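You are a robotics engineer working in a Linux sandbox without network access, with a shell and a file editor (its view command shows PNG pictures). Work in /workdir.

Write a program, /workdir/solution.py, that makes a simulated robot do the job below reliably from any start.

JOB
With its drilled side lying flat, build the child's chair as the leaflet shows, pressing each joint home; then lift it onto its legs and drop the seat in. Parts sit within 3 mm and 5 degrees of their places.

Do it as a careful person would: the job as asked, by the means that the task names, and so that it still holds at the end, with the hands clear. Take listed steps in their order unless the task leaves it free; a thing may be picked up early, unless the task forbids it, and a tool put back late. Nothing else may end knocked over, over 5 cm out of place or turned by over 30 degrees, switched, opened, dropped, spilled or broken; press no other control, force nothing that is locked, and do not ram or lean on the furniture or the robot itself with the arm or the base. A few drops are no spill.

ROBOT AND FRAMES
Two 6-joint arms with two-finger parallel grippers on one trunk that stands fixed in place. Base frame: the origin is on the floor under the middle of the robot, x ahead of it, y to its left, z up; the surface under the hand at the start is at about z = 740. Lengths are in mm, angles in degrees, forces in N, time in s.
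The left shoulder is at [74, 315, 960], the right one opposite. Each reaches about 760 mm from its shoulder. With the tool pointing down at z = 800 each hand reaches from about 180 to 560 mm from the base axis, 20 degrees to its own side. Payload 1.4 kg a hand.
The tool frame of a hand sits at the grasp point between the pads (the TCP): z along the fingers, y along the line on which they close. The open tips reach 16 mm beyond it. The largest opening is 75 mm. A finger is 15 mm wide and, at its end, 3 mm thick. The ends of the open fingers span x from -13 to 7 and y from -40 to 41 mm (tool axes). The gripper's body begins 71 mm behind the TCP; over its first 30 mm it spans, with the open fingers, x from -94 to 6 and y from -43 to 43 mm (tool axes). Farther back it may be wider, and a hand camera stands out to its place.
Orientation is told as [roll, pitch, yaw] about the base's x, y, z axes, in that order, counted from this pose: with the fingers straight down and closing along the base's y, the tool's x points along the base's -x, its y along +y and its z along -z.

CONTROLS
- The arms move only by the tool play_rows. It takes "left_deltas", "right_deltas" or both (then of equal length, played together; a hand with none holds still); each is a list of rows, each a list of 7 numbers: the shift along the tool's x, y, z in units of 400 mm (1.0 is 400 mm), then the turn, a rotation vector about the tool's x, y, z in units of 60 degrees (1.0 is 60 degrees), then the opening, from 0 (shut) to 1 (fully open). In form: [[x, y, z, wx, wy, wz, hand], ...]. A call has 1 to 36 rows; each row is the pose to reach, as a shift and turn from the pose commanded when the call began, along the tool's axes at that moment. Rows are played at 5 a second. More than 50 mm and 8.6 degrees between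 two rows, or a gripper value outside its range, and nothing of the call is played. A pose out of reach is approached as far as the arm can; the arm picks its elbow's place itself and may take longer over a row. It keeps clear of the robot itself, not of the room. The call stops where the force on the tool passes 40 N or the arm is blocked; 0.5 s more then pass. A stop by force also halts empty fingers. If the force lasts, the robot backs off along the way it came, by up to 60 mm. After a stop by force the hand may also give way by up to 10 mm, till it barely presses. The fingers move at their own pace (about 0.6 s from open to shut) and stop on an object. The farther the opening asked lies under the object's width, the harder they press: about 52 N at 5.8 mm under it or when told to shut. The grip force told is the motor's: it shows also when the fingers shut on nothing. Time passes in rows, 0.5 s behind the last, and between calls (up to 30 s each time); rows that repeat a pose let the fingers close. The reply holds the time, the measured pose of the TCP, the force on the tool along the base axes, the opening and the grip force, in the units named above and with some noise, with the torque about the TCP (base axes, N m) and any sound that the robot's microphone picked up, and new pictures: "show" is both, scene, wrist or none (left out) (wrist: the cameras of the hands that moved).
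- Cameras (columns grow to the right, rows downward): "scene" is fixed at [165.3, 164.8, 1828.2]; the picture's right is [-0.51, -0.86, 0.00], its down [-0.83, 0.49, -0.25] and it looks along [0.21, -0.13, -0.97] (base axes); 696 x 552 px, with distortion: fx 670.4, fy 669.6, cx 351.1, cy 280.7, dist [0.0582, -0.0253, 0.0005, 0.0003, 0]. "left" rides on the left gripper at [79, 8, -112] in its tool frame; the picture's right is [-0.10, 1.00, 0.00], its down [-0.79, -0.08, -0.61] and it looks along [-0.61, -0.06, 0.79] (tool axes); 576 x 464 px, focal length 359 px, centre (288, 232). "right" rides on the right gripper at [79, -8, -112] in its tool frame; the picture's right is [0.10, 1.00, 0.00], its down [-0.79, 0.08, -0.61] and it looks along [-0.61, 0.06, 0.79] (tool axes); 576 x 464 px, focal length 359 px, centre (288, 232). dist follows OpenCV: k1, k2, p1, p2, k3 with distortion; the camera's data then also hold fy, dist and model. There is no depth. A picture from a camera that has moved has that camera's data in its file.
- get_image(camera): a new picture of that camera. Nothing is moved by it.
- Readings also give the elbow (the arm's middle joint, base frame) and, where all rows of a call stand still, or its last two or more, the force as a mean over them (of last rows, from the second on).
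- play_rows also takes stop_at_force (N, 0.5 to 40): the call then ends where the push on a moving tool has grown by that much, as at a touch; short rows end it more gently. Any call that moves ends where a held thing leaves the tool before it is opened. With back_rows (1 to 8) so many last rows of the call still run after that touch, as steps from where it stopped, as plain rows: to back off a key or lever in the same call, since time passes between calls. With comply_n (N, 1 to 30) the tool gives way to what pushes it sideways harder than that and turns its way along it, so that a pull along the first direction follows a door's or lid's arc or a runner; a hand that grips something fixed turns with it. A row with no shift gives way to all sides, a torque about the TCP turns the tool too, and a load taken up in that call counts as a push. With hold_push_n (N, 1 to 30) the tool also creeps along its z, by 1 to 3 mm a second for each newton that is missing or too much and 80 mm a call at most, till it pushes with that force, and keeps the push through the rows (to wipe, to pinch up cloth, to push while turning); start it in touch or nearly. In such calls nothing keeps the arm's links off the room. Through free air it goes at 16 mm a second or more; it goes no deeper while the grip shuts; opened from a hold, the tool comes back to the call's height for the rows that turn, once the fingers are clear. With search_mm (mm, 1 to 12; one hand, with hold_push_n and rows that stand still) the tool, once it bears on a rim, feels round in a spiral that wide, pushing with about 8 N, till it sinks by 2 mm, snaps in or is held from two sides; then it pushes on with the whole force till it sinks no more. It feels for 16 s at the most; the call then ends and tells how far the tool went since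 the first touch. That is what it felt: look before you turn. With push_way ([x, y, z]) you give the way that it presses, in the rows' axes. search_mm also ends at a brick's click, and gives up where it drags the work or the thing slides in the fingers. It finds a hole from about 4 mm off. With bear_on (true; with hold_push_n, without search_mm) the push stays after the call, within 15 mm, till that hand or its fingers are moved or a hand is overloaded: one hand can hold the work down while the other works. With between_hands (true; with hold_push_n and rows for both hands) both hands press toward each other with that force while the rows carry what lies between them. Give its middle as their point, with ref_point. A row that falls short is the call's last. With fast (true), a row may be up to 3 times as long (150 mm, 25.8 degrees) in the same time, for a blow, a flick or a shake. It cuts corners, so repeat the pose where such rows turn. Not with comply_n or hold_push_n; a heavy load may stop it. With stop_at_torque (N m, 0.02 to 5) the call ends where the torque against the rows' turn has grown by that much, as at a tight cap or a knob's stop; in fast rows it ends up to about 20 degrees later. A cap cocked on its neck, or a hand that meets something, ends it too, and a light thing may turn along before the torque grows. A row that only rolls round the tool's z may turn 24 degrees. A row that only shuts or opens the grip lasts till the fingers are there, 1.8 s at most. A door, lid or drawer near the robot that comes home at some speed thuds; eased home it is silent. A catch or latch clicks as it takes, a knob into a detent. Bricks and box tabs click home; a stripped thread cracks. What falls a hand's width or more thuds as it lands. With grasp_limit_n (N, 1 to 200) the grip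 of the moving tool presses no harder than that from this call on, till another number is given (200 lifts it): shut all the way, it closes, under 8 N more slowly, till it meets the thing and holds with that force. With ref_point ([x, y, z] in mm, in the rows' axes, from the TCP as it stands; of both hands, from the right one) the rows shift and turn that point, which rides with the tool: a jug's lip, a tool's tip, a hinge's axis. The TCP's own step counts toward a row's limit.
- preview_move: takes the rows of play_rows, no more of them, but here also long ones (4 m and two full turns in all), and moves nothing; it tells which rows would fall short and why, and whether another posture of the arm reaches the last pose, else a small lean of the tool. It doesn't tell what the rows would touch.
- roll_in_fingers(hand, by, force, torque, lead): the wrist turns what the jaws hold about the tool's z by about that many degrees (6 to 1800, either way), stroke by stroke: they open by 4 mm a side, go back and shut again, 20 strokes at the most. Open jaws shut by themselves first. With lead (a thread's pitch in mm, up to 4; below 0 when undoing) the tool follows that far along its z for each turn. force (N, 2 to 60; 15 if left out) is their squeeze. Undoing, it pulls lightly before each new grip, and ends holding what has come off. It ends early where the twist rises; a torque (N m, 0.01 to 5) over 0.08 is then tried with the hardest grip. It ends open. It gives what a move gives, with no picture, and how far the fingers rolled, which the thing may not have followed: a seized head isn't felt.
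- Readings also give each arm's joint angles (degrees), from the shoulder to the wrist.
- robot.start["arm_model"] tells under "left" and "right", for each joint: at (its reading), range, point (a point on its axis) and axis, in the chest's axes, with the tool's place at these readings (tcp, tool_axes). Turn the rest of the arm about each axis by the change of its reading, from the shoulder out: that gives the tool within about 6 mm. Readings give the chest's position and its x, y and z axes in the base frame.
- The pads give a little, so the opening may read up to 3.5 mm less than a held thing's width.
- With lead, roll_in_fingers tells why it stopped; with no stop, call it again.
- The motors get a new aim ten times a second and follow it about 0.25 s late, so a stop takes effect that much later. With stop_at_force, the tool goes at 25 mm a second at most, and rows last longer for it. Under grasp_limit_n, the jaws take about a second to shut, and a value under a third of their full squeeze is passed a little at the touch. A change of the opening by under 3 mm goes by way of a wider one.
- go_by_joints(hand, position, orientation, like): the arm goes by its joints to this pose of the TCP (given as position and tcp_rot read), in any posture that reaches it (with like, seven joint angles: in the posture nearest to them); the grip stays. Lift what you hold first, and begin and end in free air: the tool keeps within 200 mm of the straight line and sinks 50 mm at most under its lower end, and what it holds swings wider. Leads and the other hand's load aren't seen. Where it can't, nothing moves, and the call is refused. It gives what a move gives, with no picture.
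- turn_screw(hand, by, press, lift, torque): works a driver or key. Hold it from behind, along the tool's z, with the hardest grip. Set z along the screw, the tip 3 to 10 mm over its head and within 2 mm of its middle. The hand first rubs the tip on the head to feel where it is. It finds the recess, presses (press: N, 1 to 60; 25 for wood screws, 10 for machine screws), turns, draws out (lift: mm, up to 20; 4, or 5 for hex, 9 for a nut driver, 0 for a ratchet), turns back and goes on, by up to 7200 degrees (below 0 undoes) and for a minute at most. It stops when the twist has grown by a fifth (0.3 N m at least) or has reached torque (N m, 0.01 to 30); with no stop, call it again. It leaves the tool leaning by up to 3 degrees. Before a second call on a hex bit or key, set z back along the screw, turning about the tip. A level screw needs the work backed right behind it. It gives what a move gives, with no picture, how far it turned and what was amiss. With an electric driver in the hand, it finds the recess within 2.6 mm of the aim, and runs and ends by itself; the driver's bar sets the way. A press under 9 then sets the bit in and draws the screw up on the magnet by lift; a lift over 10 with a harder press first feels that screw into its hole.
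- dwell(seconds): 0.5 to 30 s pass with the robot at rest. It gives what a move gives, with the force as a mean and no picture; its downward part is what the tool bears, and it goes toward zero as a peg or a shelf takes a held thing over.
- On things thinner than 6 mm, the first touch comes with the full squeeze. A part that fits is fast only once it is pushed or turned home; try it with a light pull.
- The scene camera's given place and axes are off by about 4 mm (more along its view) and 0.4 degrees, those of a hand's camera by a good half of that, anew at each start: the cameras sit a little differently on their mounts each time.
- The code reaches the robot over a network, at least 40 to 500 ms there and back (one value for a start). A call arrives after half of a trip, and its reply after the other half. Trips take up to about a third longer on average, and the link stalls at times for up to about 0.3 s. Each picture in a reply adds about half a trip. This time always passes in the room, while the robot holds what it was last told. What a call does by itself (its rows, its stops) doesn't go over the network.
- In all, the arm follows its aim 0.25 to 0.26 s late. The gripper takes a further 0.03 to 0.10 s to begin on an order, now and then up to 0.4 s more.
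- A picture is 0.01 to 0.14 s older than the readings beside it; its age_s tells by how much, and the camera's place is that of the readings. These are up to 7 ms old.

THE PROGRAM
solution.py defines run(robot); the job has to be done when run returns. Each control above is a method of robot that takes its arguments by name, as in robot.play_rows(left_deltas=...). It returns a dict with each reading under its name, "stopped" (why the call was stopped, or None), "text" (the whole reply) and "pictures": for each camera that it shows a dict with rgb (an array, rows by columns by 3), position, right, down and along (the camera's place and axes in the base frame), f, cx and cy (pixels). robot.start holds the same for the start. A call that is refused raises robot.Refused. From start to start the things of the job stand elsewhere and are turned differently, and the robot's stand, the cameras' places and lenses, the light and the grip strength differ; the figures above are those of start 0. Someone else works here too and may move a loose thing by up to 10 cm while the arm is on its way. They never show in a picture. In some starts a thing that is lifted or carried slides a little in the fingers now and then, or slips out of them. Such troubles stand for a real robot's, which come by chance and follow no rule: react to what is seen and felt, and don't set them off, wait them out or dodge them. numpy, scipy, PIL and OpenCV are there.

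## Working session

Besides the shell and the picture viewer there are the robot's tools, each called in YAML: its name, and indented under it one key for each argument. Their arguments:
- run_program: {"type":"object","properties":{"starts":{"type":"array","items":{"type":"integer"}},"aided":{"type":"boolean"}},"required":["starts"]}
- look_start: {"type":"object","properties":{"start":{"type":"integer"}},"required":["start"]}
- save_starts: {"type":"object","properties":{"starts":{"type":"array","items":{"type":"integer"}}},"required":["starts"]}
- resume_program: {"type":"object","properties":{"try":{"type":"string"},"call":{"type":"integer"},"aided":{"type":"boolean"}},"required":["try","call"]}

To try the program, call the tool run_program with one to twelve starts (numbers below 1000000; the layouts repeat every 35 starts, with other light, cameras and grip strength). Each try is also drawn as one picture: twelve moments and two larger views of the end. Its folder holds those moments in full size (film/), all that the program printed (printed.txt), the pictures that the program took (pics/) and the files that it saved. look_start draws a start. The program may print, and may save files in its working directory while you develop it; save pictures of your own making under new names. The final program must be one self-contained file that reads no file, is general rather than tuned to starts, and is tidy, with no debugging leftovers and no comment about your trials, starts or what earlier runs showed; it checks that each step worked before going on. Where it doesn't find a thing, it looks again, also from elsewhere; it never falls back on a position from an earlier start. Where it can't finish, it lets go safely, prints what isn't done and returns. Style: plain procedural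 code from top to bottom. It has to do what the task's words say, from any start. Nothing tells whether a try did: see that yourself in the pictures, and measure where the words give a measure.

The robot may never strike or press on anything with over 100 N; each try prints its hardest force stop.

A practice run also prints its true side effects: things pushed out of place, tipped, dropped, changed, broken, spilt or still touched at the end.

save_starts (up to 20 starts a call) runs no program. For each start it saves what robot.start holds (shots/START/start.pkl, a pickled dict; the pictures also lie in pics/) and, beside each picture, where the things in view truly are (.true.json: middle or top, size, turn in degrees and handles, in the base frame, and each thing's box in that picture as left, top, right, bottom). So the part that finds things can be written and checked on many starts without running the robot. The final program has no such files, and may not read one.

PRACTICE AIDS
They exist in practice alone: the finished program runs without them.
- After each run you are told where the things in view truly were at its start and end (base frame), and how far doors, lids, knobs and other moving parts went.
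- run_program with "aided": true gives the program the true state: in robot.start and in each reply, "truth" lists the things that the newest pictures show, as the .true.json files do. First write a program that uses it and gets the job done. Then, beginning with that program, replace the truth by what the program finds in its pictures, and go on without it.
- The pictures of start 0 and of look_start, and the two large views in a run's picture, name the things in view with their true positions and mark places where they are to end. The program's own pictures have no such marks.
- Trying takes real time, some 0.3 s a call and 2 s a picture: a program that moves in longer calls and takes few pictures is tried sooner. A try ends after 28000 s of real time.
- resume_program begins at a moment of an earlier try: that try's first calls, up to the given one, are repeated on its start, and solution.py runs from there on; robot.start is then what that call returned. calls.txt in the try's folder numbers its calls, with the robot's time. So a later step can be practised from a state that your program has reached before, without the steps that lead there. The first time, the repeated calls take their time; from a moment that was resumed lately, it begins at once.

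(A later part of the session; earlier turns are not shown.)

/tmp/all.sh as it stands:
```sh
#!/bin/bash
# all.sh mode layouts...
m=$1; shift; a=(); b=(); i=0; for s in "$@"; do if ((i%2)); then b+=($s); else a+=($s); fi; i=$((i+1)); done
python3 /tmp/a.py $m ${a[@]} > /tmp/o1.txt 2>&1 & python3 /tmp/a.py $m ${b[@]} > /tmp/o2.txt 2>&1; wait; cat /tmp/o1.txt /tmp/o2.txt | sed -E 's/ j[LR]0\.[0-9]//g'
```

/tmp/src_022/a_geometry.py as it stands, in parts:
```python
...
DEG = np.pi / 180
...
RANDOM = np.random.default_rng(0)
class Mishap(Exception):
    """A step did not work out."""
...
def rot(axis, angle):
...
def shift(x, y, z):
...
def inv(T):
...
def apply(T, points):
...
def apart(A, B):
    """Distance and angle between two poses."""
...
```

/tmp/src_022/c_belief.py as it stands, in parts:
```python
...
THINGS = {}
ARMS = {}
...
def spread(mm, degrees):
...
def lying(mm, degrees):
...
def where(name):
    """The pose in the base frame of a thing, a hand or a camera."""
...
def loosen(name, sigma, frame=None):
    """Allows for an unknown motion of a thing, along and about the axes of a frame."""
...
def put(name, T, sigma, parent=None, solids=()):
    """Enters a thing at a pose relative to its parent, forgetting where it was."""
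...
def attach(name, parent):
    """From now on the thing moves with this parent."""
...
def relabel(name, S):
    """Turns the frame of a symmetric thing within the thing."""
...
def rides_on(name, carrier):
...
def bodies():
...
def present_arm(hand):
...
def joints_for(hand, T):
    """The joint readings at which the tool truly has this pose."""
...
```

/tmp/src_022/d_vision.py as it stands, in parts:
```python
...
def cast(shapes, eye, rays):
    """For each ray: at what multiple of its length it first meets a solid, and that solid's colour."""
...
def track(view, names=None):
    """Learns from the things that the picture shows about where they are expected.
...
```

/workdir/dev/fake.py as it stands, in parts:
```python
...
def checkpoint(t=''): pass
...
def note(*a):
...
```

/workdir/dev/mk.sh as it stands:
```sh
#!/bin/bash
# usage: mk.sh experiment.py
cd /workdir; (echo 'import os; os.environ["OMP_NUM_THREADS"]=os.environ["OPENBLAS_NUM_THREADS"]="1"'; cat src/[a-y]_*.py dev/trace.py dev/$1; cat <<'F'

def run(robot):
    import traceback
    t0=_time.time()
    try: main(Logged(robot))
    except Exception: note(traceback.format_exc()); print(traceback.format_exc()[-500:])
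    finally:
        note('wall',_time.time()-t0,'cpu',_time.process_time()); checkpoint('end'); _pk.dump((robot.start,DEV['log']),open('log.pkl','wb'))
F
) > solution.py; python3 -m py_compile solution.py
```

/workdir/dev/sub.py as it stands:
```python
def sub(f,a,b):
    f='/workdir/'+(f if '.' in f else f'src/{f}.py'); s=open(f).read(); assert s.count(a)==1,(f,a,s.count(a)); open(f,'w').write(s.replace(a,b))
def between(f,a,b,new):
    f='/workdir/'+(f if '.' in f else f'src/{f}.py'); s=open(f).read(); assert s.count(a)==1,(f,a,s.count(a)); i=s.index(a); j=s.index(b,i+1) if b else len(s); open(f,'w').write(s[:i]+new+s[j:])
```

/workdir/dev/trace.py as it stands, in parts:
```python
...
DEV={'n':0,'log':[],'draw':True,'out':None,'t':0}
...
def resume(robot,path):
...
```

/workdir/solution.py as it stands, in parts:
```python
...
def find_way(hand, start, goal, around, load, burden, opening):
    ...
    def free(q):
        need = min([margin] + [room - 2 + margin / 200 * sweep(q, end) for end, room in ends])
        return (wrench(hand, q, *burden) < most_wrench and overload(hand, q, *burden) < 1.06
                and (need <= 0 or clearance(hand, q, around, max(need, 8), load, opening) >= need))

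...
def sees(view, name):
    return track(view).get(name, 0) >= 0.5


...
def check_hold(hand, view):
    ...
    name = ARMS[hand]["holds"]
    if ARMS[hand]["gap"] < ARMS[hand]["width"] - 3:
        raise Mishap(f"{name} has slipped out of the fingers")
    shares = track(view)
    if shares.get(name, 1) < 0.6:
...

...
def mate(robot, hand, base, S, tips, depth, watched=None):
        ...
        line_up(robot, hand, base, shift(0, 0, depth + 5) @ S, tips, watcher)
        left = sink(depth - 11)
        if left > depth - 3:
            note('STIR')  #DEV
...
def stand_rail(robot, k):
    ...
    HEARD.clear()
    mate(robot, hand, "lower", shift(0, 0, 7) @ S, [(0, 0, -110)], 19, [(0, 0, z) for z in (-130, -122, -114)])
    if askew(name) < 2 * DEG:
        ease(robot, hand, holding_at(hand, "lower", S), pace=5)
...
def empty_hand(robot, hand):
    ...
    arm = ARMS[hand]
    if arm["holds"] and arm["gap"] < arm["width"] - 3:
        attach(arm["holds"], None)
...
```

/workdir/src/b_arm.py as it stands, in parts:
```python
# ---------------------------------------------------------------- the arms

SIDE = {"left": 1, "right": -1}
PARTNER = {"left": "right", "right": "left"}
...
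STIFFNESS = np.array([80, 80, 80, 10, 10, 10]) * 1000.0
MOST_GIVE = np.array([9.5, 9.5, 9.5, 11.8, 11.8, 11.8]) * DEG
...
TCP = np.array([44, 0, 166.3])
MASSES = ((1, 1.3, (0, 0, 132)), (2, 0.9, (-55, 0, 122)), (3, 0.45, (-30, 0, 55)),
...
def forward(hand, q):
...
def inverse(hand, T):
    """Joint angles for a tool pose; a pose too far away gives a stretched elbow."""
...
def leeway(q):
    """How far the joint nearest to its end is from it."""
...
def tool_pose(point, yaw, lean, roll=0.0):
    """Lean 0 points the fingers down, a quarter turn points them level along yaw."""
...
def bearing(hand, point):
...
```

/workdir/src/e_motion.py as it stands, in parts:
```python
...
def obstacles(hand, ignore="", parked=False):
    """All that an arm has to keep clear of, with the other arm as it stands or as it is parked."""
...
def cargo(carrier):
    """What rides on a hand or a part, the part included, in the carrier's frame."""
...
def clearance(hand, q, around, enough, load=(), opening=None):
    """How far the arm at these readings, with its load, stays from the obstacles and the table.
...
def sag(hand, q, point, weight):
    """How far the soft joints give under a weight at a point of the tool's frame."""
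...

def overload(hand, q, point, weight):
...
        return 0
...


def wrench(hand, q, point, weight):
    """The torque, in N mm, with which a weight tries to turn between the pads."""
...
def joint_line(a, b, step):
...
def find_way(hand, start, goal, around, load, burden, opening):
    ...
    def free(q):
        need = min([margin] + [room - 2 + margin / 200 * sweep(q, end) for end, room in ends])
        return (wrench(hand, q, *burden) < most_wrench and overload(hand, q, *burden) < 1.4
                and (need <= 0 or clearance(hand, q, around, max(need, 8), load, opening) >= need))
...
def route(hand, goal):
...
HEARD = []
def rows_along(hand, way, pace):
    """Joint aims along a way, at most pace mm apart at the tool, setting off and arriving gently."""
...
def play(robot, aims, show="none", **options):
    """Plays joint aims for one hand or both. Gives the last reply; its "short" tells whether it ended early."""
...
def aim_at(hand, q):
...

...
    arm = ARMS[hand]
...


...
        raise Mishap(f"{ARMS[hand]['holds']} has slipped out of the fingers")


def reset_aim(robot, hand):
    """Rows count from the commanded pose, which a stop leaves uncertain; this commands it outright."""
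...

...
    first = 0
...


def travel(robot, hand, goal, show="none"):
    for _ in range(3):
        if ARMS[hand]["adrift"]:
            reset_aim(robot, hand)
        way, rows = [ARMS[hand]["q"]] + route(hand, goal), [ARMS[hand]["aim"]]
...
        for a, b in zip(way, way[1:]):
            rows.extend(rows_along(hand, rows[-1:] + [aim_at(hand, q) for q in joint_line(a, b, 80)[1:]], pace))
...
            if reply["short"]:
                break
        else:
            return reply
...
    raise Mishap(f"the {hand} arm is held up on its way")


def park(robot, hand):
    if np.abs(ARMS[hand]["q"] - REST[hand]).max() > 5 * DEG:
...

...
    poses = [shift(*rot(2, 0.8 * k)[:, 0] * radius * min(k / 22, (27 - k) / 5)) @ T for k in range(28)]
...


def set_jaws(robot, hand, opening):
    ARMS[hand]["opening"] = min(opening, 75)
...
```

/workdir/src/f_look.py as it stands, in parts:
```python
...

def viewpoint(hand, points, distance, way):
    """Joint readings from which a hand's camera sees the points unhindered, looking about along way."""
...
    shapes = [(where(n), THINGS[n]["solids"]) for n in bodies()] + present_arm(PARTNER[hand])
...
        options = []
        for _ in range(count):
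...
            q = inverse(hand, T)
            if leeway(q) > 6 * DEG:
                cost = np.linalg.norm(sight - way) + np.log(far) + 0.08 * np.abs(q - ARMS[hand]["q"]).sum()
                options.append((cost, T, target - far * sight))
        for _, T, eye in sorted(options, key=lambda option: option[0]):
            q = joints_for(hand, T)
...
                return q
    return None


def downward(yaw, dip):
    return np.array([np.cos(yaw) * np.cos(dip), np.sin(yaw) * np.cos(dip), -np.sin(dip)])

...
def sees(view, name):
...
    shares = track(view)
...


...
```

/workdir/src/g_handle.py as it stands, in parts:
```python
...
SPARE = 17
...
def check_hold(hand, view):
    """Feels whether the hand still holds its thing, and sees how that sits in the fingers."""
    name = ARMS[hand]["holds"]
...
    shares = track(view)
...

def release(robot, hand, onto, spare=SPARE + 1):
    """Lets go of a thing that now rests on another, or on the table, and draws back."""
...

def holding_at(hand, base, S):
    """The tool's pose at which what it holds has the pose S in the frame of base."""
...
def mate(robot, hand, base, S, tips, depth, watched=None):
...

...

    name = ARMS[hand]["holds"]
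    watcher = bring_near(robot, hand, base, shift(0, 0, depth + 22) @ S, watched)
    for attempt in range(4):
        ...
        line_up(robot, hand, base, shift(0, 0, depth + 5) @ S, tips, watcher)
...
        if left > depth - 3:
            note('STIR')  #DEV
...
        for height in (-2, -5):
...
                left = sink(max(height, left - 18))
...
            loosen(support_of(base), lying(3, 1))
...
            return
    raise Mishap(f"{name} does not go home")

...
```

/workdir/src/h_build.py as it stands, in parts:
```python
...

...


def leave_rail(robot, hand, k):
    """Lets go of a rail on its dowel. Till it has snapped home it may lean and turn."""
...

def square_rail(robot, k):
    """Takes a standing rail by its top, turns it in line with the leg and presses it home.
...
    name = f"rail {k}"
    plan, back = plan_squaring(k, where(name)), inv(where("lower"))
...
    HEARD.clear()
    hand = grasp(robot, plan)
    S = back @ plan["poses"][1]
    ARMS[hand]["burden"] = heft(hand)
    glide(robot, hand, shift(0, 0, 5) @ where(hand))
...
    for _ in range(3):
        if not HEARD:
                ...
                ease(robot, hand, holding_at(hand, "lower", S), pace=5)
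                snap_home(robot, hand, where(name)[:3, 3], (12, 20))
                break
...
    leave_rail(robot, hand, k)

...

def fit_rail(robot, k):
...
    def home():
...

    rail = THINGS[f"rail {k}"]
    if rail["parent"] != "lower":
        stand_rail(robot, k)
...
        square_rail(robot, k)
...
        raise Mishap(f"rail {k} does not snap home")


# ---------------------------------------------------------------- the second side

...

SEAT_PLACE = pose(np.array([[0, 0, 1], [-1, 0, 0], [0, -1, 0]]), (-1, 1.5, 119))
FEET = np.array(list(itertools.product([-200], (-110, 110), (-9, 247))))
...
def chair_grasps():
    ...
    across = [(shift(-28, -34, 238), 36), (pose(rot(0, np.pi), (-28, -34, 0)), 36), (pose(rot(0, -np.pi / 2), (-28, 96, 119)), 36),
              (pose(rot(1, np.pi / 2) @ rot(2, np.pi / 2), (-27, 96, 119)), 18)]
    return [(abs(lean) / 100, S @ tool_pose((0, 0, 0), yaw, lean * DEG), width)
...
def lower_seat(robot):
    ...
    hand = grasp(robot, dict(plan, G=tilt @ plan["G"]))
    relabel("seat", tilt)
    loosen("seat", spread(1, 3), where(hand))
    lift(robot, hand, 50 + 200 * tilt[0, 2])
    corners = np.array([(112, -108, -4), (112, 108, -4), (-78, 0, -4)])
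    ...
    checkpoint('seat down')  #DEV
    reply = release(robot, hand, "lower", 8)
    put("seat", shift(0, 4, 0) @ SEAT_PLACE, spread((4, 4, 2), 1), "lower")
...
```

View /workdir/v/m.png

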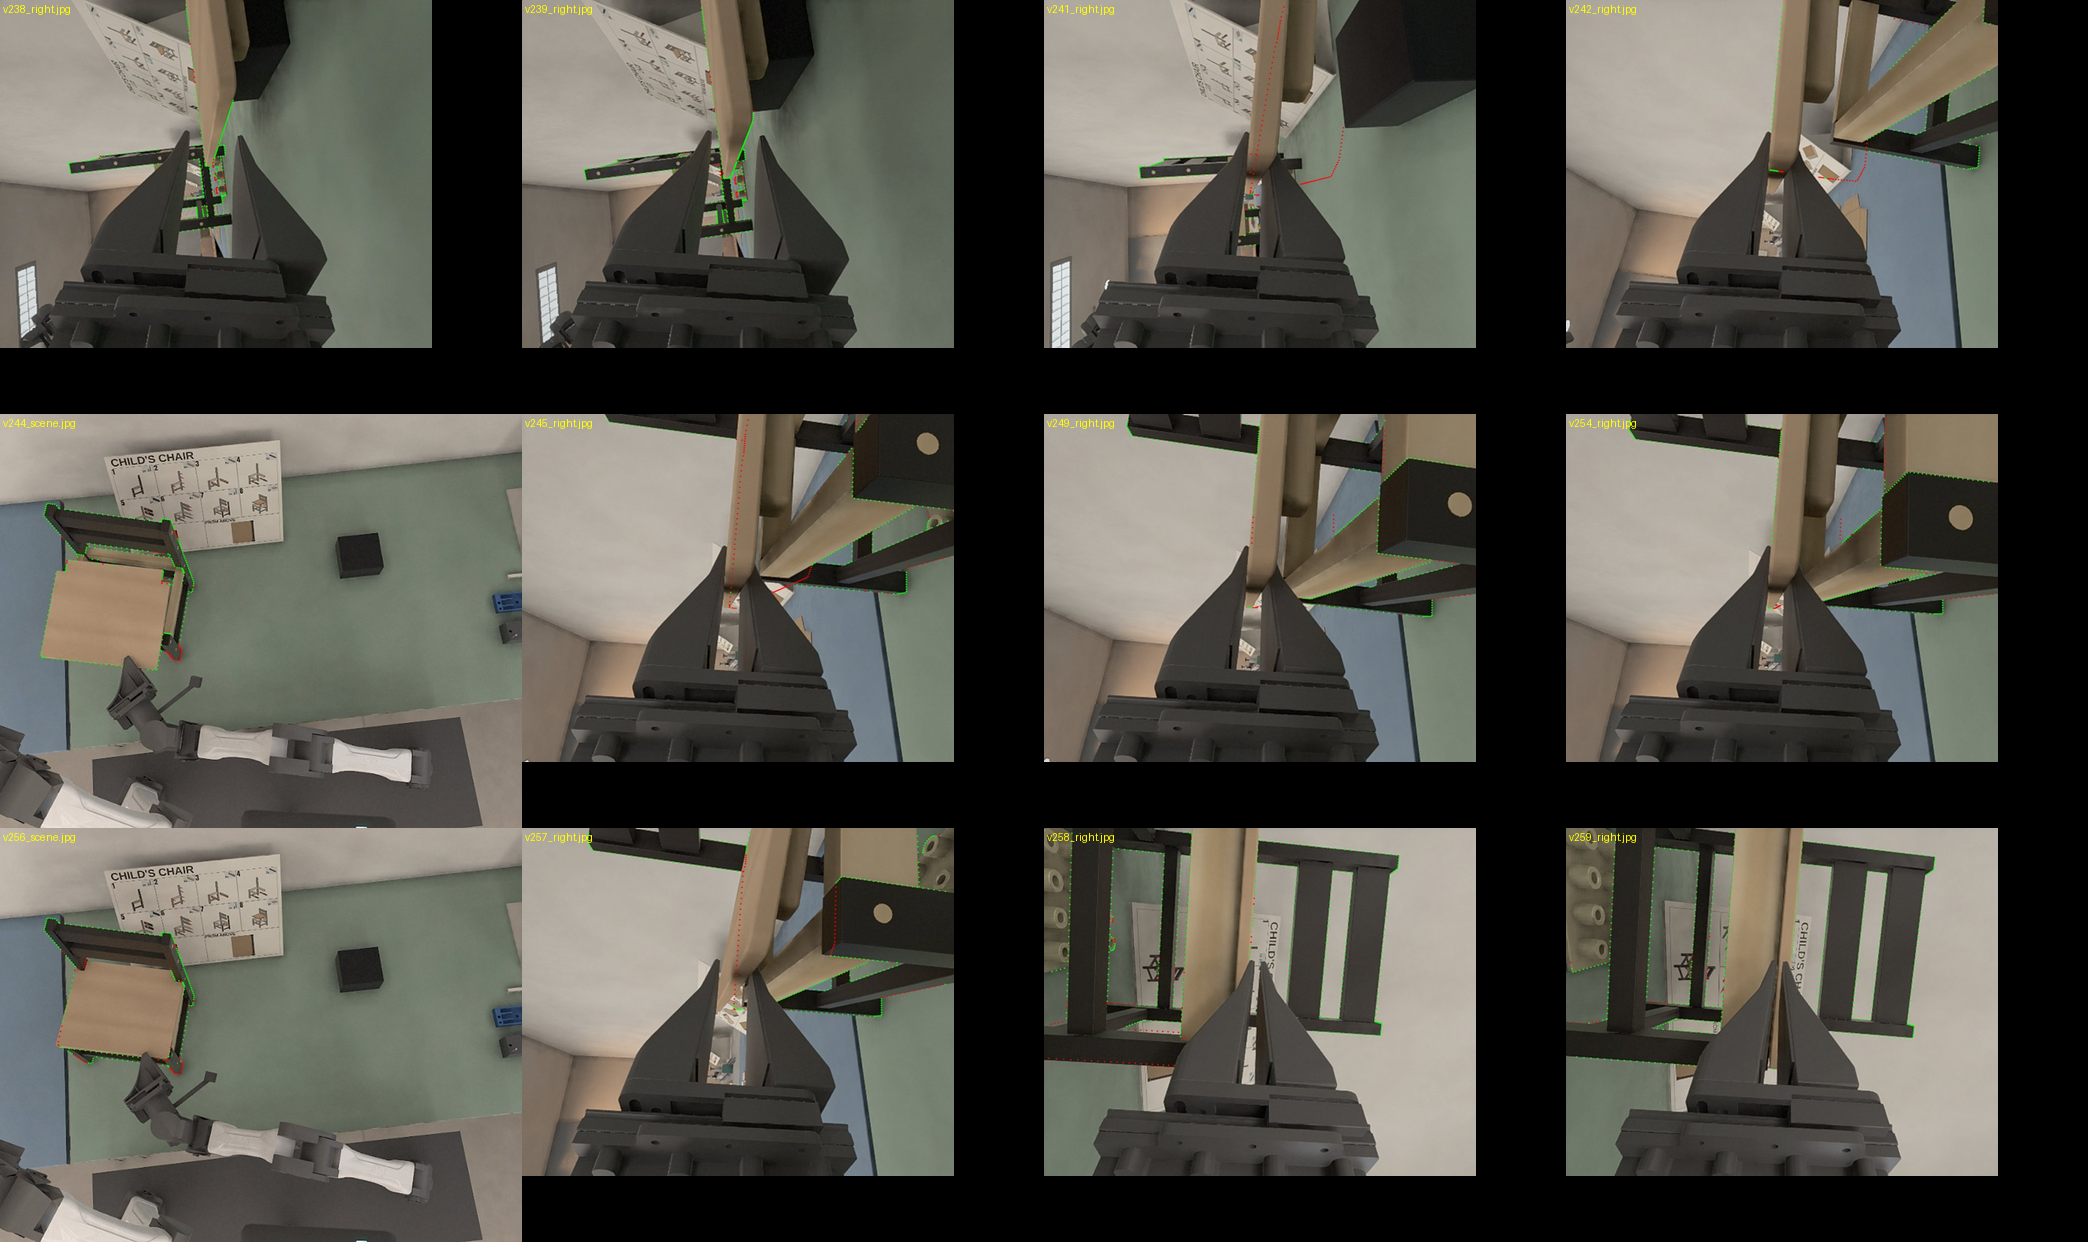

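```bash
cd /workdir && cp -r src /tmp/src_022 && cat > /tmp/e.py <<'E'
exec(open('/workdir/dev/sub.py').read())
# --- lag limits and call splitting
sub('b_arm','MOST_GIVE = np.array([9.5, 9.5, 9.5, 11.8, 11.8, 11.8]) * DEG\n','MOST_GIVE = np.array([9.5, 9.5, 9.5, 11.8, 11.8, 11.8]) * DEG\nMOST_LAG = np.array([70, 14.5 * DEG])\n')
between('e_motion','def overload(','def wrench(','''def overload(hand, q, point, weight):
    """Over 1 where a weight holds the tool so far below its aim that no call may end there."""
    if weight < 4:
        return 0
    return (apart(forward(hand, q), forward(hand, q - sag(hand, q, point, weight))) / MOST_LAG).max()


''')
sub('e_motion','overload(hand, q, *burden) < 1.06','overload(hand, q, *burden) < 1.4')
between('e_motion','def travel(','def park(','''def in_calls(hand, rows):
    """Cuts aims into calls that end where the load does not overtax the arm, hurrying through where it does."""
    burden = ARMS[hand]["burden"]
    easy = np.array([k + 1 for k, q in enumerate(rows) if overload(hand, q + sag(hand, q, *burden), *burden) < 0.95] + [len(rows)])
    first = 0
    while first < len(rows):
        last = max(easy[easy > first][0], max(easy[easy <= first + 36], default=0))
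        places = np.linspace(first - 1, last - 1, min(last - first, 36) + 1)[1:]
        yield np.array([np.interp(places, np.arange(len(rows)), joint) for joint in np.transpose(rows)]).T
        first = last


def travel(robot, hand, goal, show="none"):
    for _ in range(3):
        if ARMS[hand]["adrift"]:
            reset_aim(robot, hand)
        way, rows = [ARMS[hand]["q"]] + route(hand, goal), [ARMS[hand]["aim"]]
        pace = 38 / (1 + ARMS[hand]["burden"][1] / 5) if ARMS[hand]["holds"] else 44
        for a, b in zip(way, way[1:]):
            rows.extend(rows_along(hand, rows[-1:] + [aim_at(hand, q) for q in joint_line(a, b, 80)[1:]], pace))
        calls = list(in_calls(hand, rows[1:] + rows[-1:] * (show != "none")))
        for call in calls:
            reply = play(robot, {hand: call}, show if call is calls[-1] else "none")
            if reply["short"]:
                break
        else:
            return reply
        feel_hold(hand)
    raise Mishap(f"the {hand} arm is held up on its way")


''')
sub('e_motion','def reset_aim(','''def has_lost(hand):
    arm = ARMS[hand]
    return arm["holds"] and arm["gap"] < arm["width"] - 3


def feel_hold(hand):
    if has_lost(hand):
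        raise Mishap(f"{ARMS[hand]['holds']} has slipped out of the fingers")


def reset_aim(''')
sub('g_handle','''    if ARMS[hand]["gap"] < ARMS[hand]["width"] - 3:
        raise Mishap(f"{name} has slipped out of the fingers")
''','''    feel_hold(hand)
''')
sub('i_run','''    if arm["holds"] and arm["gap"] < arm["width"] - 3:''','''    if has_lost(hand):''')
# --- stir
between('e_motion','def stir(','def set_jaws(','''def stir(robot, hand, T, point, radius):
    """Bears down lightly through a point of the load and feels round a pose in a widening spiral."""
    give = sag(hand, ARMS[hand]["q"], apply(inv(where(hand)), point), 1.8)
    poses = [shift(*rot(2, 0.8 * k)[:, 0] * radius * min(k / 22, (27 - k) / 5)) @ T for k in range(28)]
    play(robot, {hand: trembling(straight(hand, T, 7) + [aim_at(hand, joints_for(hand, P)) + give for P in poses])})


''')
between('g_handle','        left = sink(depth - 11)\n        if left > depth - 3:','    raise Mishap(f"{name} does not go home")','''        left = sink(depth - 10)
        if left > depth - 3:
            note('STIR')  #DEV
            touching = holding_at(hand, base, shift(0, 0, min(left, depth + 3) - 1.5) @ S)
            stir(robot, hand, touching, apply(where(name), tips).mean(0), 4.5)
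            left = sink(depth - 10)
        for height in (-2, -5):
            if 2 < left < depth - 1 and astray() < 6:
                left = sink(max(height, left - 18))
        if left < depth - 3 and astray() > 3.5:
            loosen(support_of(base), lying(3, 1))
            check_hold(hand, picture(robot, watcher or hand))
            note('ASTRAY', astray())  #DEV
            if left > 2 and astray() < 6:
                left = sink(-2)
        if left < depth - 9 and astray() < 8:
            return
''')
sub('g_handle','''    name = ARMS[hand]["holds"]
    watcher = bring_near(''','''    def astray():
        return np.linalg.norm(offsets(name, base, S, tips)[:, :2].mean(0))

    name = ARMS[hand]["holds"]
    watcher = bring_near(''')
# --- viewpoints
between('f_look','def viewpoint(','def downward(','''def viewpoint(hand, points, distance, way):
    """Joint readings from which a hand's camera sees the points unhindered, looking about along way."""
    target, around, load = np.mean(points, axis=0), obstacles(hand), cargo(hand)
    shapes = [(where(n), THINGS[n]["solids"]) for n in bodies()] + present_arm(PARTNER[hand])
    for count, stretch, margin in ((700, 1.45, 55), (1500, 1.6, 42), (3000, 1.7, 30)):
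        options = []
        for _ in range(count):
            yaw, lean, roll = RANDOM.uniform((-70, -25, -110), (70, 80, 110)) * DEG
            T, far = tool_pose((0, 0, 0), bearing(hand, target) + yaw, lean, roll), distance * RANDOM.uniform(0.95, stretch) ** 2
            sight = T[:3, :3] @ rot(0, RANDOM.uniform(-1, 1) * (55 - margin) * DEG) @ (-0.34, 0, 0.94)
            T[:3, 3] = target - far * sight - T[:3, :3] @ THINGS[hand + " camera"]["T"][:3, 3]
            q = inverse(hand, T)
            if leeway(q) > 6 * DEG:
                line = (target - T[:3, 3]) / np.linalg.norm(target - T[:3, 3])
                cost = np.linalg.norm(sight - way) + np.log(far) + 0.08 * np.abs(q - ARMS[hand]["q"]).sum()
                options.append((cost, T, target - far * sight))
        for _, T, eye in sorted(options, key=lambda option: option[0]):
            q = joints_for(hand, T)
            if clearance(hand, q, around, margin, load) >= margin and (cast(shapes, eye, points - eye)[0] > 0.93).mean() > 0.6:
                return q
    return None


'''.replace('''                line = (target - T[:3, 3]) / np.linalg.norm(target - T[:3, 3])\n''',''))
sub('f_look','''    return track(view).get(name, 0) >= 0.5
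''','''    """Whether a view shows a thing, or at least a part fixed to it, about where it is expected."""
    shares = track(view)
    return shares.get(name, max((share for part, share in shares.items() if rides_on(part, name)), default=0)) >= 0.5
''')
# --- a rail that would not snap is put on its dowel anew
between('h_build','def square_rail(','    for _ in range(3):\n        if not HEARD:','''def square_rail(robot, k):
    """Takes a standing rail by its top, turns it in line with the leg and presses it home.
    One that has given trouble is first lifted off and put on its dowel anew."""
    name = f"rail {k}"
    plan, back = plan_squaring(k, where(name)), inv(where("lower"))
    loosen(name, spread(0, (1.5, 1.5, 1)) * (2 if JOB["setbacks"] else 1), where(name) @ shift(0, 0, -110))
    HEARD.clear()
    hand = grasp(robot, plan)
    S = back @ plan["poses"][1]
    ARMS[hand]["burden"] = heft(hand)
    glide(robot, hand, shift(0, 0, 5) @ where(hand))
    if THINGS[name].pop("pressed", False):
        loosen(name, spread(0.5, 2.5), where(hand))
        glide(robot, hand, shift(0, 0, 35) @ where(hand))
        slip_on_dowel(robot, hand, S)
''')
sub('h_build','''                snap_home(robot, hand, where(name)[:3, 3], (12, 20))
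                break
    leave_rail''','''                snap_home(robot, hand, where(name)[:3, 3], (12, 20))
                break
    THINGS[name]["pressed"] = True
    leave_rail''')
sub('h_build','''    mate(robot, hand, "lower", shift(0, 0, 7) @ S, [(0, 0, -110)], 19, [(0, 0, z) for z in (-130, -122, -114)])
''','''    slip_on_dowel(robot, hand, S)
''')
sub('h_build','def leave_rail(','''def slip_on_dowel(robot, hand, S):
    mate(robot, hand, "lower", shift(0, 0, 7) @ S, [(0, 0, -110)], 19, [(0, 0, z) for z in (-130, -114)])


def leave_rail(''')
between('h_build','def fit_rail(','# ------','''def fit_rail(robot, k):
    """A rail counts as home if it was heard to snap, or if it stands true after having been pressed."""
    def home():
        return rail["fast"] or rail.get("pressed") and any(in_place(f"rail {k}", S) for _, S in either_way(rail_place(k)))

    rail = THINGS[f"rail {k}"]
    if rail["parent"] != "lower":
        stand_rail(robot, k)
    if not home():
        square_rail(robot, k)
    if not home():
        raise Mishap(f"rail {k} does not snap home")


''')
E
python3 /tmp/e.py; for f in runs/02[012]_*/notes.txt; do grep -E "entered|placed| left \[|upper \[" $f | awk '/entered/{l=$0; next} {if(l!="")print l; l=""}'; done | sed -E 's/.*entered \[ *//; s/\].*\|([a-z]*).*/ \1/' | awk '{d=sqrt($1*$1+$2*$2); if(d>2.5) printf "%.1f %s z%s; ", d, $NF, $3; n++} END{print n}'; grep -h -B3 -A1 "twisted" runs/022_*/notes.txt | grep -c twisted;  grep -h " left \['snap" runs/022_*/notes.txt | wc -l
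```

```text
3.2 dowel z11.4; 3.1 dowel z0.15; 3.0 dowel z10.87; 6.9 dowel z11.01; 5.1 dowel z0.77; 6.5 dowel z13.64; 2.7 dowel z1.7; 5.4 dowel z14.54; 6.4 dowel z14.46; 6.1 dowel z15.73; 8.0 dowel z15.96; 3.9 dowel z14.14; 6.3 dowel z14.81; 6.2 dowel z15.04; 3.5 dowel z5.76; 2.6 dowel z1.1; 4.0 dowel z19.18; 3.1 dowel z18.46; 3.0 dowel z1.49; 7.5 dowel z13.07; 3.1 dowel z5.48; 2.7 dowel z13.2; 2.8 dowel z12.2; 4.9 dowel z11.38; 4.1 dowel z11.98; 2.9 dowel z-0.03; 6.2 dowel z14.9; 2.6 dowel z1.24; 4.8 rail z0.79; 8.2 dowel z14.38; 2.6 dowel z1.2; 2.6 rail z5.07; 3.0 dowel z10.96; 6.4 dowel z10.71; 3.9 dowel z1.19; 252
22
21
```

```bash
cd /workdir && cat > /tmp/e.py <<'E'
exec(open('/workdir/dev/sub.py').read())
between('g_handle','        for height in (-2, -5):','    raise Mishap(f"{name} does not go home")','''        for height in (-2, -5):
            if 2 < left < depth - 1.5:
                left = sink(max(height, left - 18))
        if left < depth - 9 and (watched is None or not astray()):
            return
''')
between('g_handle','    def astray():','    name = ARMS[hand]["holds"]\n    watcher = bring','''    def astray():
        """Whether it has gone down beside its dowel."""
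        if np.linalg.norm(offsets(name, base, S, tips)[:, :2].mean(0)) > 3.5:
            loosen(support_of(base), lying(3, 1))
            check_hold(hand, picture(robot, watcher))
            note('ASTRAY?', offsets(name, base, S, tips).ravel())  #DEV
        return np.linalg.norm(offsets(name, base, S, tips)[:, :2].mean(0)) > 8

''')
sub('h_build','''    if THINGS[name].pop("pressed", False):''','''    if THINGS[name]["presses"]:''')
sub('h_build','''    THINGS[name]["pressed"] = True\n''','''    THINGS[name]["presses"] += 1\n''')
sub('h_build','''after having been pressed."""''','''after being pressed twice."""''')
sub('h_build','''rail.get("pressed") and''','''rail["presses"] > 1 and''')
sub('h_build','''    if rail["parent"] != "lower":
        stand_rail''','''    if rail["parent"] != "lower":
        rail.update(fast=False, presses=0)
        stand_rail''')
# --- seat
between('g_handle','def release(','def holding_at(','''def release(robot, hand, onto, spare=SPARE + 1, way=None):
    """Lets go of a thing that now rests on another, or on the table, and draws back."""
    arm = ARMS[hand]
    name, heavy = arm["holds"], arm["burden"][1] > 1.5
    attach(name, onto)
    arm.update(holds=None, burden=(np.zeros(3), 0.0), bias=arm["empty bias"])
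    if heavy:
        ease(robot, hand, where(hand))
    set_jaws(robot, hand, arm["width"] + spare)
    loosen(name, spread(1, 1))
    return draw_back(robot, hand, way)


def draw_back(robot, hand, way=None):
    way = way_out(hand, where(hand), 50) if way is None else way
    return glide(robot, hand, shift(*way * 50) @ where(hand), "wrist", 9)


''')
sub('h_build','''    relabel("seat", tilt)
    loosen("seat", spread(1, 3), where(hand))
''','''    put("seat", inv(plan["G"]), np.zeros(6), hand)
    loosen("seat", spread((2.5, 0.5, 2.5), 2), where(hand))
''')
sub('h_build','''release(robot, hand, "lower", 8)''','''release(robot, hand, "lower", 8, where("lower")[:3, 1])''')
sub('h_build','(-1, 1.5, 119))','(-1, 2, 119))')
E
python3 /tmp/e.py; cat /tmp/a.py; /tmp/all.sh end 0 7 16 32
```

```text
exec(open('/workdir/dev/fake.py').read())
def cheat(r):
    for h in SIDE: park(r,h)
    for k in range(6):
        put(f'rail {k}',rail_place(k),np.zeros(6),'lower')
        for top in (0,1): b,S,_=socket(k,top); put(f'dowel {k+6*top}',S,np.zeros(6),b)
def show(r): print('   chair',apply(where('lower'),(0,0,119))[:2],round(np.arctan2(where('lower')[1,1],where('lower')[0,1])/DEG-90)%360)
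build=[(fit_dowel,k,False) for k in (5,4,1,3,0,2)]+[(fit_rail,k) for k in (0,1,2,3,5,4)]+[(fit_dowel,k,True) for k in (5,4,1,3,0,2)]
steps=[(lay_out_side,)]+(build if sys.argv[1]=='all' else [(cheat,)])+[(fit_upper,)]+[(press_joint,k) for k in (0,2,3,1,4,5)]+[(stand_up,),(show,),(drop_seat_in,)]
for s in map(int,sys.argv[2:]): trial(s,steps,verbose=len(sys.argv)==3)
   chair [480. 320.] 90
0 [480. 439.] ok 51s sim 355 lL1.0 uL1.1 xL1.6 lL0.3 xL1.6 lL1.6 sR1.3
   chair [540.  80.] 45
16 [624. 164.] ok 94s sim 320 lL1.1 uL1.4 xR1.1 xL1.5 xL1.5 lL1.5 sR1.4
   chair [480.   0.] 90
7 [480. 119.] ok 58s sim 349 uL1.3 uR1.4 xR2.2 lR0.6 xR2.2 lR2.2 sR2.0
   chair [540.  80.] 90
32 [540. 199.] ok 101s sim 351 lR1.0 uL1.1 xR1.3 xL2.6 lL0.5 xR1.2 lR1.2 sR1.1
```

```bash
cd /workdir && cp /tmp/a.py /tmp/all.sh dev/ && cat > /tmp/patch.py <<'E'
_in_calls=in_calls
def in_calls(hand,rows):
    c=list(_in_calls(hand,rows))
    if ARMS[hand]['burden'][1]>5: print('     rows',len(rows),[len(x) for x in c],'G',inv(THINGS['lower']['T'])[:3,3],inv(THINGS['lower']['T'])[:3,2]*100,'max',round(max(overload(hand,q+sag(hand,q,*ARMS[hand]['burden']),*ARMS[hand]['burden']) for q in rows),2))
    return c
E
sed -i '1a exec(open("/tmp/patch.py").read())' /tmp/a.py; time /tmp/all.sh end 0 2 6 7 8 11 13 15 16 17
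```

```text
     rows 26 [26] G [-28. -34. 238.] [  0. -53. -85.] max 0.6
     rows 97 [36, 36, 25] G [-27.  96. 119.] [-85.  -0. -53.] max 1.01
   chair [480. 320.] 90
0 [480. 439.] ok 59s sim 355 lL1.0 uL1.1 xL1.6 lL0.3 xL1.6 lL1.6 sR1.3
     rows 140 [36, 36, 36, 32] G [-28. -34. 238.] [ -0. -53. -85.] max 1.28
   chair [540.  40.] 45
6 [624. 124.] ok 87s sim 331 lR1.0 uL1.2 xL1.2 xL1.9 xL1.9 lL1.9 sR1.3
     rows 68 [36, 32] G [-28. -34. 238.] [  0.  64. -77.] max 0.77
     rows 83 [25, 36, 9] G [-27.  96. 119.] [-100.   -0.    0.] max 1.16
   chair [420.  40.] 150
8 [317. 100.] ok 105s sim 344 lR1.0 uR1.4 xR2.1 xR6.4 lR0.9 xR1.9 lR1.9 sR1.7
     rows 61 [36, 25] G [-28. -34. 238.] [ -0.  53. -85.] max 0.64
     rows 81 [36, 9, 36] G [-27.  96. 119.] [-99.   0. -14.] max 1.03
   chair [360. 120.] 150
13 [257. 180.] ok 101s sim 361 uL1.0 uR1.0 xR2.2 lR0.4 xR2.2 lR2.2 sR3.4
     rows 85 [29, 36, 20] G [-28. -34. 238.] [  0. -53. -85.] max 1.05
   chair [540.  80.] 45
16 [624. 164.] ok 58s sim 321 lL1.1 uL1.4 xL1.3 xL1.5 xL1.5 lL1.5 sR1.4
     rows 27 [27] G [-28. -34. 238.] [  0. -53. -85.] max 0.57
     rows 102 [36, 2, 36, 26] G [-27.  96. 119.] [-85.  -0. -53.] max 1.09
   chair [450. 320.] 90
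2 [450. 439.] ok 76s sim 385 lL1.0 uL1.1 xL1.5 lL0.3 xL1.5 lL1.5 sR1.4
     rows 58 [36, 22] G [-28. -34. 238.] [ -0.  64. -77.] max 0.77
     rows 114 [36, 36, 15, 27] G [-27.  96. 119.] [-91.   0. -41.] max 1.1
   chair [480.   0.] 90
7 [480. 119.] ok 100s sim 354 uL1.3 uR1.6 xR2.1 lR0.6 xR2.1 lR2.1 sR2.0
     rows 88 [36, 36, 16] G [-28. -34. 238.] [ -0. -53. -85.] max 0.63
     rows 92 [22, 36, 34] G [-28. -34. 238.] [  0. -53. -85.] max 1.28
   chair [450. 120.] 105
11 [419. 235.] ok 92s sim 328 uL1.1 xR1.5 lL0.3 xR1.5 lR1.5 sR1.3
     rows 59 [31, 28] G [-28. -34. 238.] [ -0.  64. -77.] max 0.99
     rows 87 [36, 36, 15] G [-27.  96. 119.] [-85.   0. -53.] max 0.94
   chair [540. -40.] 60
15 [600.  63.] ok 95s sim 345 lR1.1 uL1.5 xR1.2 xR5.4 lR0.5 xR1.2 lR1.2 sR1.1
     rows 56 [36, 20] G [-28. -34. 238.] [  0.  53. -85.] max 0.75
     rows 122 [36, 36, 36, 14] G [-27.  96. 119.] [-91.   0. -41.] max 0.99
   chair [480.  40.] 60
17 [540. 143.] ok 68s sim 387 lR1.0 uR1.5 xR1.8 xR5.9 lR0.4 xR1.8 lR1.8 sR1.6
real	7m11.009s
user	12m16.089s
sys	0m0.381s
```

```bash
cd /workdir && sed -i 's/(-27, 96, 119)), 18)/(-30, 96, 119)), 18)/' src/h_build.py && cat > dev/e13.py <<'E'
def main(robot):
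    import glob
    p=np.array(robot.start['left_position']+robot.start['right_position']); best=[]
    for R,n in RESUMES:
        r=_pk.load(open(f'/workdir/runs/{R}/log.pkl','rb'))[1][n-1][2]
        best.append((np.abs(p-np.array(list(r['left_position'])+list(r['right_position']))).max(),R,n))
    _,R,n=min(best); note('resuming',R,n,_)
    resume(robot,f'{R}/state{n:04d}.pkl')
    for s in [(stand_up,),(drop_seat_in,)]:
        note('STEP',s[0].__name__,s[1:])
        JOB['setbacks']=0
        s[0](robot)
        checkpoint(s[0].__name__)
    for h in SIDE: park(robot,h)
    track(picture(robot,'scene'))
RESUMES=[('022_start0',472),('022_start7',504)]
E
sed -i "s/np.array(robot.start\['left_position'\]+robot.start\['right_position'\])/np.r_[robot.start['left_position'],robot.start['right_position']]/" dev/e13.py; dev/mk.sh e13.py; sed -n '470,474p' runs/022_start0/calls.txt | cut -c1-150
```

```text
470 1434.4 s play_rows
471 1436.4 s play_rows
472 1437.8 s play_rows
473 1471.7 s play_rows
474 1477.3 s play_rows
```

resume_program:
  try: "022_start0"
  call: 472
  aided: true

```text
start 0: the program ran to its end; ended at 1700 s after 61 calls; force stops 0; side effects: none; picture: runs/023_start0/film.png
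truly, at the start (base frame, mm): left side frame middle [422.0, 3.0, 749.0], turned -87.0 degrees; chair dowel middle [449.0, 378.0, 765.0], turned -90.0 degrees; chair dowel middle [449.0, 346.0, 765.0], turned -90.0 degrees; chair dowel middle [449.0, 314.0, 765.0], turned -90.0 degrees; chair dowel middle [449.0, 282.0, 765.0], turned -90.0 degrees; chair dowel middle [494.0, 378.0, 765.0], turned -90.0 degrees; chair dowel middle [494.0, 346.0, 765.0], turned -90.0 degrees; chair dowel middle [494.0, 314.0, 765.0], turned -90.0 degrees; chair dowel middle [494.0, 282.0, 765.0], turned -90.0 degrees; chair dowel middle [539.0, 378.0, 765.0], turned -90.0 degrees; chair dowel middle [539.0, 346.0, 765.0], turned -90.0 degrees; chair dowel middle [539.0, 314.0, 765.0], turned -90.0 degrees; chair dowel middle [539.0, 282.0, 765.0], turned -90.0 degrees; drop-in seat middle [575.0, -280.0, 797.0], turned -90.0 degrees; pine seat rail middle [303.0, -159.0, 758.0], turned -93.0 degrees; pine seat rail middle [302.0, -206.0, 758.0], turned -87.0 degrees
truly, at the end (base frame, mm): left side frame middle [479.0, 439.0, 940.0], turned 0.0 degrees; drop-in seat middle [475.0, 319.0, 928.0], turned -90.0 degrees; thin stretcher middle [382.0, 320.0, 825.0], turned 180.0 degrees; wide back rail middle [574.0, 319.0, 1108.0], turned 180.0 degrees; wide back rail middle [574.0, 319.0, 1025.0], turned 180.0 degrees; right side frame middle [478.0, 201.0, 940.0], turned 0.0 degrees
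```

```bash
cd /workdir; ls runs | tail -2; grep -v -E "cand" runs/023*/notes.txt | cut -c1-230
```

```text
022_start7
023_start0
[0s c0] resuming 022_start0 472 0.3
[0s c0] STEP stand_up ()
[0s c0] way? plan left 1.21 [-0.91 -0.   -0.41] [-30.  96. 119.] [ -1.24  10.77  99.21  69.23 -24.63 -92.9 ] [-13.82  36.99 112.44  69.09  58.59 -47.76]
[0s c0] way? plan left 4.51 [ 0.   -0.53 -0.85] [-28. -34. 238.] [-69.2   49.29  97.17 -53.5  -82.97  82.93] [-46.64  28.19  60.33  65.23  21.75  37.13]
[0s c0] plan lower left 0.32 [ 0.   -0.53 -0.85] [-28. -34. 238.] [-43.  13.  91.  43.  -4.  -9.] [-47.  26.  72.  55.  22.  37.]
[1477s c2]   view 1 left 5 
[1480s c3] ease left [-0.78  0.3   1.12] [-0.1  -0.26  0.13  0.01 -0.    0.11] bias [ 0.05 -0.01 -0.12  0.07  0.08 -0.04] F [ 4.7 -3.2  2.8]
[1480s c3]   view 2 left 6 
[1480s c3] doubt [0.17 0.29 0.27]
[1484s c4] ease left [-0.25 -0.45 -2.17] [-0.1   0.05  0.41 -0.45 -0.09 -0.14] bias [ 0.07 -0.02 -0.17  0.13  0.09 -0.02] F [-2.6  3.4 -1.9]
[1485s c5] grasped lower 35.8 |lower T[379, -21, 749] y-90 t0 d[ 0.4 -1.8 -0. ]
[1489s c6]   view 3 left 5 
[1489s c6] lifted |lower T[382, -26, 788] y-90 t1 d[-0.7 -1.8  0.4] [ 351.18  -57.43 1024.97] [-1.3  1.3 -8.8] (array([61.06, 18.35, 99.54]), np.float64(9.217781856))
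[1498s c7]   view 4 left 5 
[1498s c7] hover [-3.9  -7.75 39.22 -1.03  0.34 -0.7 ] |lower T[367, 49, 787] y-36 t1 d[ 1.5 -0.3  1.2]
[1502s c8] ease left [ 2.24 -3.15  5.42] [-0.04 -0.49 -0.03 -0.97  0.12  0.03] bias [ 0.1   0.33 -0.15  0.81  0.01 -0.04] F [ 2.1 -2.1 -5.6]
[1505s c9] ease left [ 1.37 -1.53  2.08] [-0.02  0.01 -0.29 -0.18 -0.06 -0.13] bias [ 0.1   0.33 -0.15  0.81  0.01 -0.04] F [ 2.3 -1.5 -6.6]
[1505s c9] down [-0.87 -4.04  1.74 -0.51  0.08  0.12] |lower T[365, 55, 750] y-35 t0 d[ 2.2 -1.7  0.7]
[1509s c10] ease left [-1.14  0.65 -2.48] [ 0.08  0.03  0.41 -0.09  0.3   0.32] bias [ 0.07 -0.02 -0.17  0.13  0.09 -0.02] F [-0.4  0.   0.1]
[1512s c12]   view 5 left 5 
[1512s c12] way? plan left 1.21 [-0.91 -0.   -0.41] [-30.  96. 119.] [ -1.26  10.79  99.2   69.25 -24.62 -92.93] [-13.93  37.22 112.05  69.42  58.54 -47.59]
[1512s c12] plan lower left 1.21 [-0.91 -0.   -0.41] [-30.  96. 119.] [ -1.  12. 106.  61. -25. -93.] [-14.  43. 113.  63.  59. -48.]
[1533s c14]   view 6 left 5 
[1536s c15] ease left [ 0.11  0.19 -0.82] [ 0.02  0.34 -0.07  0.07  0.17  0.26] bias [ 0.06 -0.11 -0.15  0.11  0.04 -0.09] F [ 0.3 -0.2 -0.3]
[1536s c15]   view 7 left 4 
[1536s c15] doubt [0.16 0.21 0.27]
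[1539s c16] ease left [ 0.83  0.18 -0.61] [-0.04  0.17 -0.25  0.07 -0.11  0.11] bias [ 0.07 -0.14 -0.12  0.1   0.06 -0.11] F [ 0.9 -0.5 -1.3]
[1540s c17] grasped lower 17.3 |lower T[365, 57, 749] y-35 t0 d[-1.1 -1.3  0. ]
[1544s c18]   view 8 left 4 lower:0.95
[1544s c18] lifted |lower T[361, 58, 782] y-35 t2 d[ 1.2 -2.1  2.6] [269.03  86.52 904.75] [ 0.6  0.5 -9.4] (array([  -6.85, -129.78,  -19.08]), np.float64(9.217781856))
[1566s c21]   view 9 left 6 lower:0.90
[1566s c21] hover [37.15 -3.47 -1.76 -0.2   1.47 -0.27] |lower T[483, 442, 976] y0 t89 d[ 0.5 -1.2  1.2]
[1569s c22] ease left [5.03 1.02 2.84] [ 0.09 -0.63  0.2  -1.23 -0.08 -0.4 ] bias [ 0.01  0.3  -0.26  0.96  0.12  0.17] F [ 3.9 -1.2 -7.4]
[1572s c23] ease left [2.36 0.7  2.03] [-0.02 -0.14 -0.25 -0.13 -0.19 -0.36] bias [ 0.01  0.3  -0.26  0.96  0.12  0.17] F [ 2.2 -0.3 -7.7]
[1572s c23] down [ 3.55 -1.22 -1.23  0.37 -0.16  0.71] |lower T[481, 440, 941] y0 t90 d[0.2 0.2 2.6]
[1577s c24] ease left [-4.46 -0.38 -2.09] [-0.02  0.2   0.19  0.69  0.23  0.5 ] bias [ 0.07 -0.14 -0.12  0.1   0.06 -0.11] F [ 2.1 -0.5 -0.4]
[1580s c26]   view 10 left 6 
[1580s c26] CHECKPOINT chair stands
[1580s c26] chair [478.42 319.78] 179.0 0.9
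[1580s c26] CHECKPOINT stand_up
[1580s c26] STEP drop_seat_in ()
[1580s c26] plan seat right 1.66 [ 0.76  0.56 -0.34] [-103.   -70.    -4.5] [ -21.   26.  132.   -8.  -47. -110.] [ 72.  46.  76. -11.  33. -60.] [ 76.  45.  79. -12.  36. -58.]
[1592s c28]   view 11 right 5 tray:0.66
[1595s c29] ease right [-0.17  0.73 -1.73] [ 0.12  0.29 -0.11  0.14 -0.04 -0.04] bias [-0.01 -0.26  0.17 -0.14  0.09 -0.07] F [ 0.7 -2.1  2.8]
[1595s c29]   view 12 right 5 
[1595s c29] doubt [0.41 2.02 0.25]
[1595s c30]   view 13 scene 10 
[1595s c30] doubt2 [0.32 0.54 0.21]
[1598s c31] ease right [ 0.45 -0.36  1.08] [ 0.05 -0.22 -0.01  0.16  0.07 -0.09] bias [-0.02 -0.23  0.18 -0.17  0.08 -0.05] F [ 0.8 -0.3 -4.5]
[1599s c32] grasped seat 9.4 |seat T[585, -277, 807] y-87 t13 d[-9.4 -5.5  2.1]
[1607s c33]   view 14 right 4 seat:0.87
[1607s c33] lifted |seat T[583, -282, 921] y-87 t17 d[ 4.8 -4.  12.9] [ 489.64 -358.83  962.87] [ 0.5  0.  -5.3] (array([-14.47,   1.47, 103.25]), np.float64(3.1324968))
[1629s c36]   view 15 right 9 seat:0.98 tray:0.58
[1634s c37]   view 16 left 5 seat:1.00
[1638s c38] ease right [-0.22  0.26  1.65] [-0.09 -0.22  0.23 -0.18 -0.35  0.18] bias [ 0.04 -0.08  0.01 -0.04  0.33 -0.18] F [-0.5  1.6 -3.5]
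[1638s c38]   view 17 right 8 seat:0.98 tray:0.44
[1638s c39]   view 18 left 5 seat:1.00
[1638s c39] look [ 0.3   0.62 -1.46  1.33  1.58 -1.46] [0.55 0.3  0.32] |seat T[442, 321, 954] y-90 t0 d[ 0.1 -0.6 12.1] |lower T[479, 439, 940] y0 t90 d[ 0.6 -0.7  0.1]
[1641s c40] ease right [ 0.04  0.22 -1.09] [-0.07  0.09  0.02  0.16 -0.14 -0.14] bias [ 0.09 -0.15 -0.   -0.15  0.43 -0.08] F [ 0.2  1.7 -3. ]
[1641s c40]   view 19 right 8 seat:0.95 tray:0.52
[1641s c41]   view 20 left 5 seat:0.99
[1641s c41] look [-1.43 -0.3  -0.51 -2.95 -0.08 -0.5 ] [0.47 0.26 0.28] |seat T[444, 321, 951] y-90 t0 d[-0.6 -1.2 12. ] |lower T[479, 439, 940] y0 t90 d[ 0.6 -0.8  0.1]
[1641s c41] CHECKPOINT seat lined up
[1644s c42] ease right [-0.78  0.23  1.12] [ 0.06 -0.02 -0.18  0.17  0.26  0.2 ] bias [ 0.09 -0.15 -0.   -0.15  0.43 -0.08] F [ 1.2  4.  -4.6]
[1646s c43] ease right [-1.18  0.08  3.09] [ 0.06 -0.35  0.11 -0.02  0.09  0.34] bias [ 0.05  0.1  -0.08 -0.14  0.37 -0.32] F [ 0.  -0.4 -2.6]
[1646s c43]   view 21 right 9 seat:0.95 tray:0.45
[1646s c44]   view 22 left 5 seat:0.90
[1646s c44] look [ 1.49  1.65 -0.29  3.3   1.78 -0.29  2.89  1.71 -0.17] [0.44 0.28 0.26] |seat T[472, 321, 951] y-90 t0 d[-0.3 -1.3 11.8] |lower T[479, 439, 940] y0 t90 d[ 0.8 -0.5  0.1]
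[1651s c45] ease right [-0.26 -0.12  3.18] [-0.   -0.15 -0.06 -0.25  0.18 -0.1 ] bias [ 0.05  0.1  -0.08 -0.14  0.37 -0.32] F [ 0.  -2.5 -2.3]
[1651s c45] seat down [-3.06 -0.46  7.08  0.41 -0.22 -0.17] |seat T[474, 320, 934] y-91 t0 d[ 0.3 -1.  12.2]
[1651s c45] CHECKPOINT seat down
[1654s c46] ease right [ 0.52 -0.89 -0.94] [-0.16 -0.35  0.45  0.71 -0.29 -0.24] bias [-0.02 -0.23  0.18 -0.17  0.08 -0.05] F [ 1.4  6.6 -2.4]
[1658s c49]   view 23 left 5 
[1658s c49]   view 24 right 8 tray:0.58
[1658s c49] seat left [-5.4  -1.13  0.5  -0.04  0.02  0.15] |seat T[472, 319, 928] y-90 t0 d[-0.8 -0.8 11.6] |lower T[479, 439, 940] y0 t90 d[-0.  -0.7  0.1]
[1670s c51]   view 25 right 9 
[1674s c52] ease right [-4.85  1.83 -0.4 ] [ 0.32 -0.    0.25 -0.41 -0.37 -0.06] bias [-0.02 -0.23  0.18 -0.17  0.08 -0.05] F [-2.2 -0.3 -1.7]
[1676s c53]   view 26 right 9 
[1676s c54]   view 27 scene 6 lower:0.55
[1676s c54] seat pushed True [-2.01 -0.73 -0.01 -0.11  0.06  0.18] |seat T[474, 319, 928] y-90 t0 d[ 0.3 -0.7 11.2] |lower T[479, 439, 940] y0 t90 d[-0.2 -1.   0.1]
[1679s c55]   view 28 right 8 
[1683s c56] ease right [-3.23  1.45  0.37] [ 0.23 -0.01  0.14 -0.32 -0.24 -0.03] bias [-0.02 -0.23  0.18 -0.17  0.08 -0.05] F [-1.6 -3.1  1.3]
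[1684s c57]   view 29 right 8 seat:0.67
[1684s c58]   view 30 scene 6 lower:0.45
[1684s c58] seat pushed True [-1.13 -0.27 -0.06 -0.14  0.06  0.31] |seat T[475, 319, 928] y-90 t0 d[ 0.3 -0.1 11.1] |lower T[479, 439, 940] y0 t90 d[-0.3 -0.8  0.1]
[1684s c58] CHECKPOINT drop_seat_in
[1700s c61]   view 31 scene 6 lower:0.53 upper:0.67
[1700s c61] wall 475.82 cpu 78.52
[1700s c61] CHECKPOINT end
```

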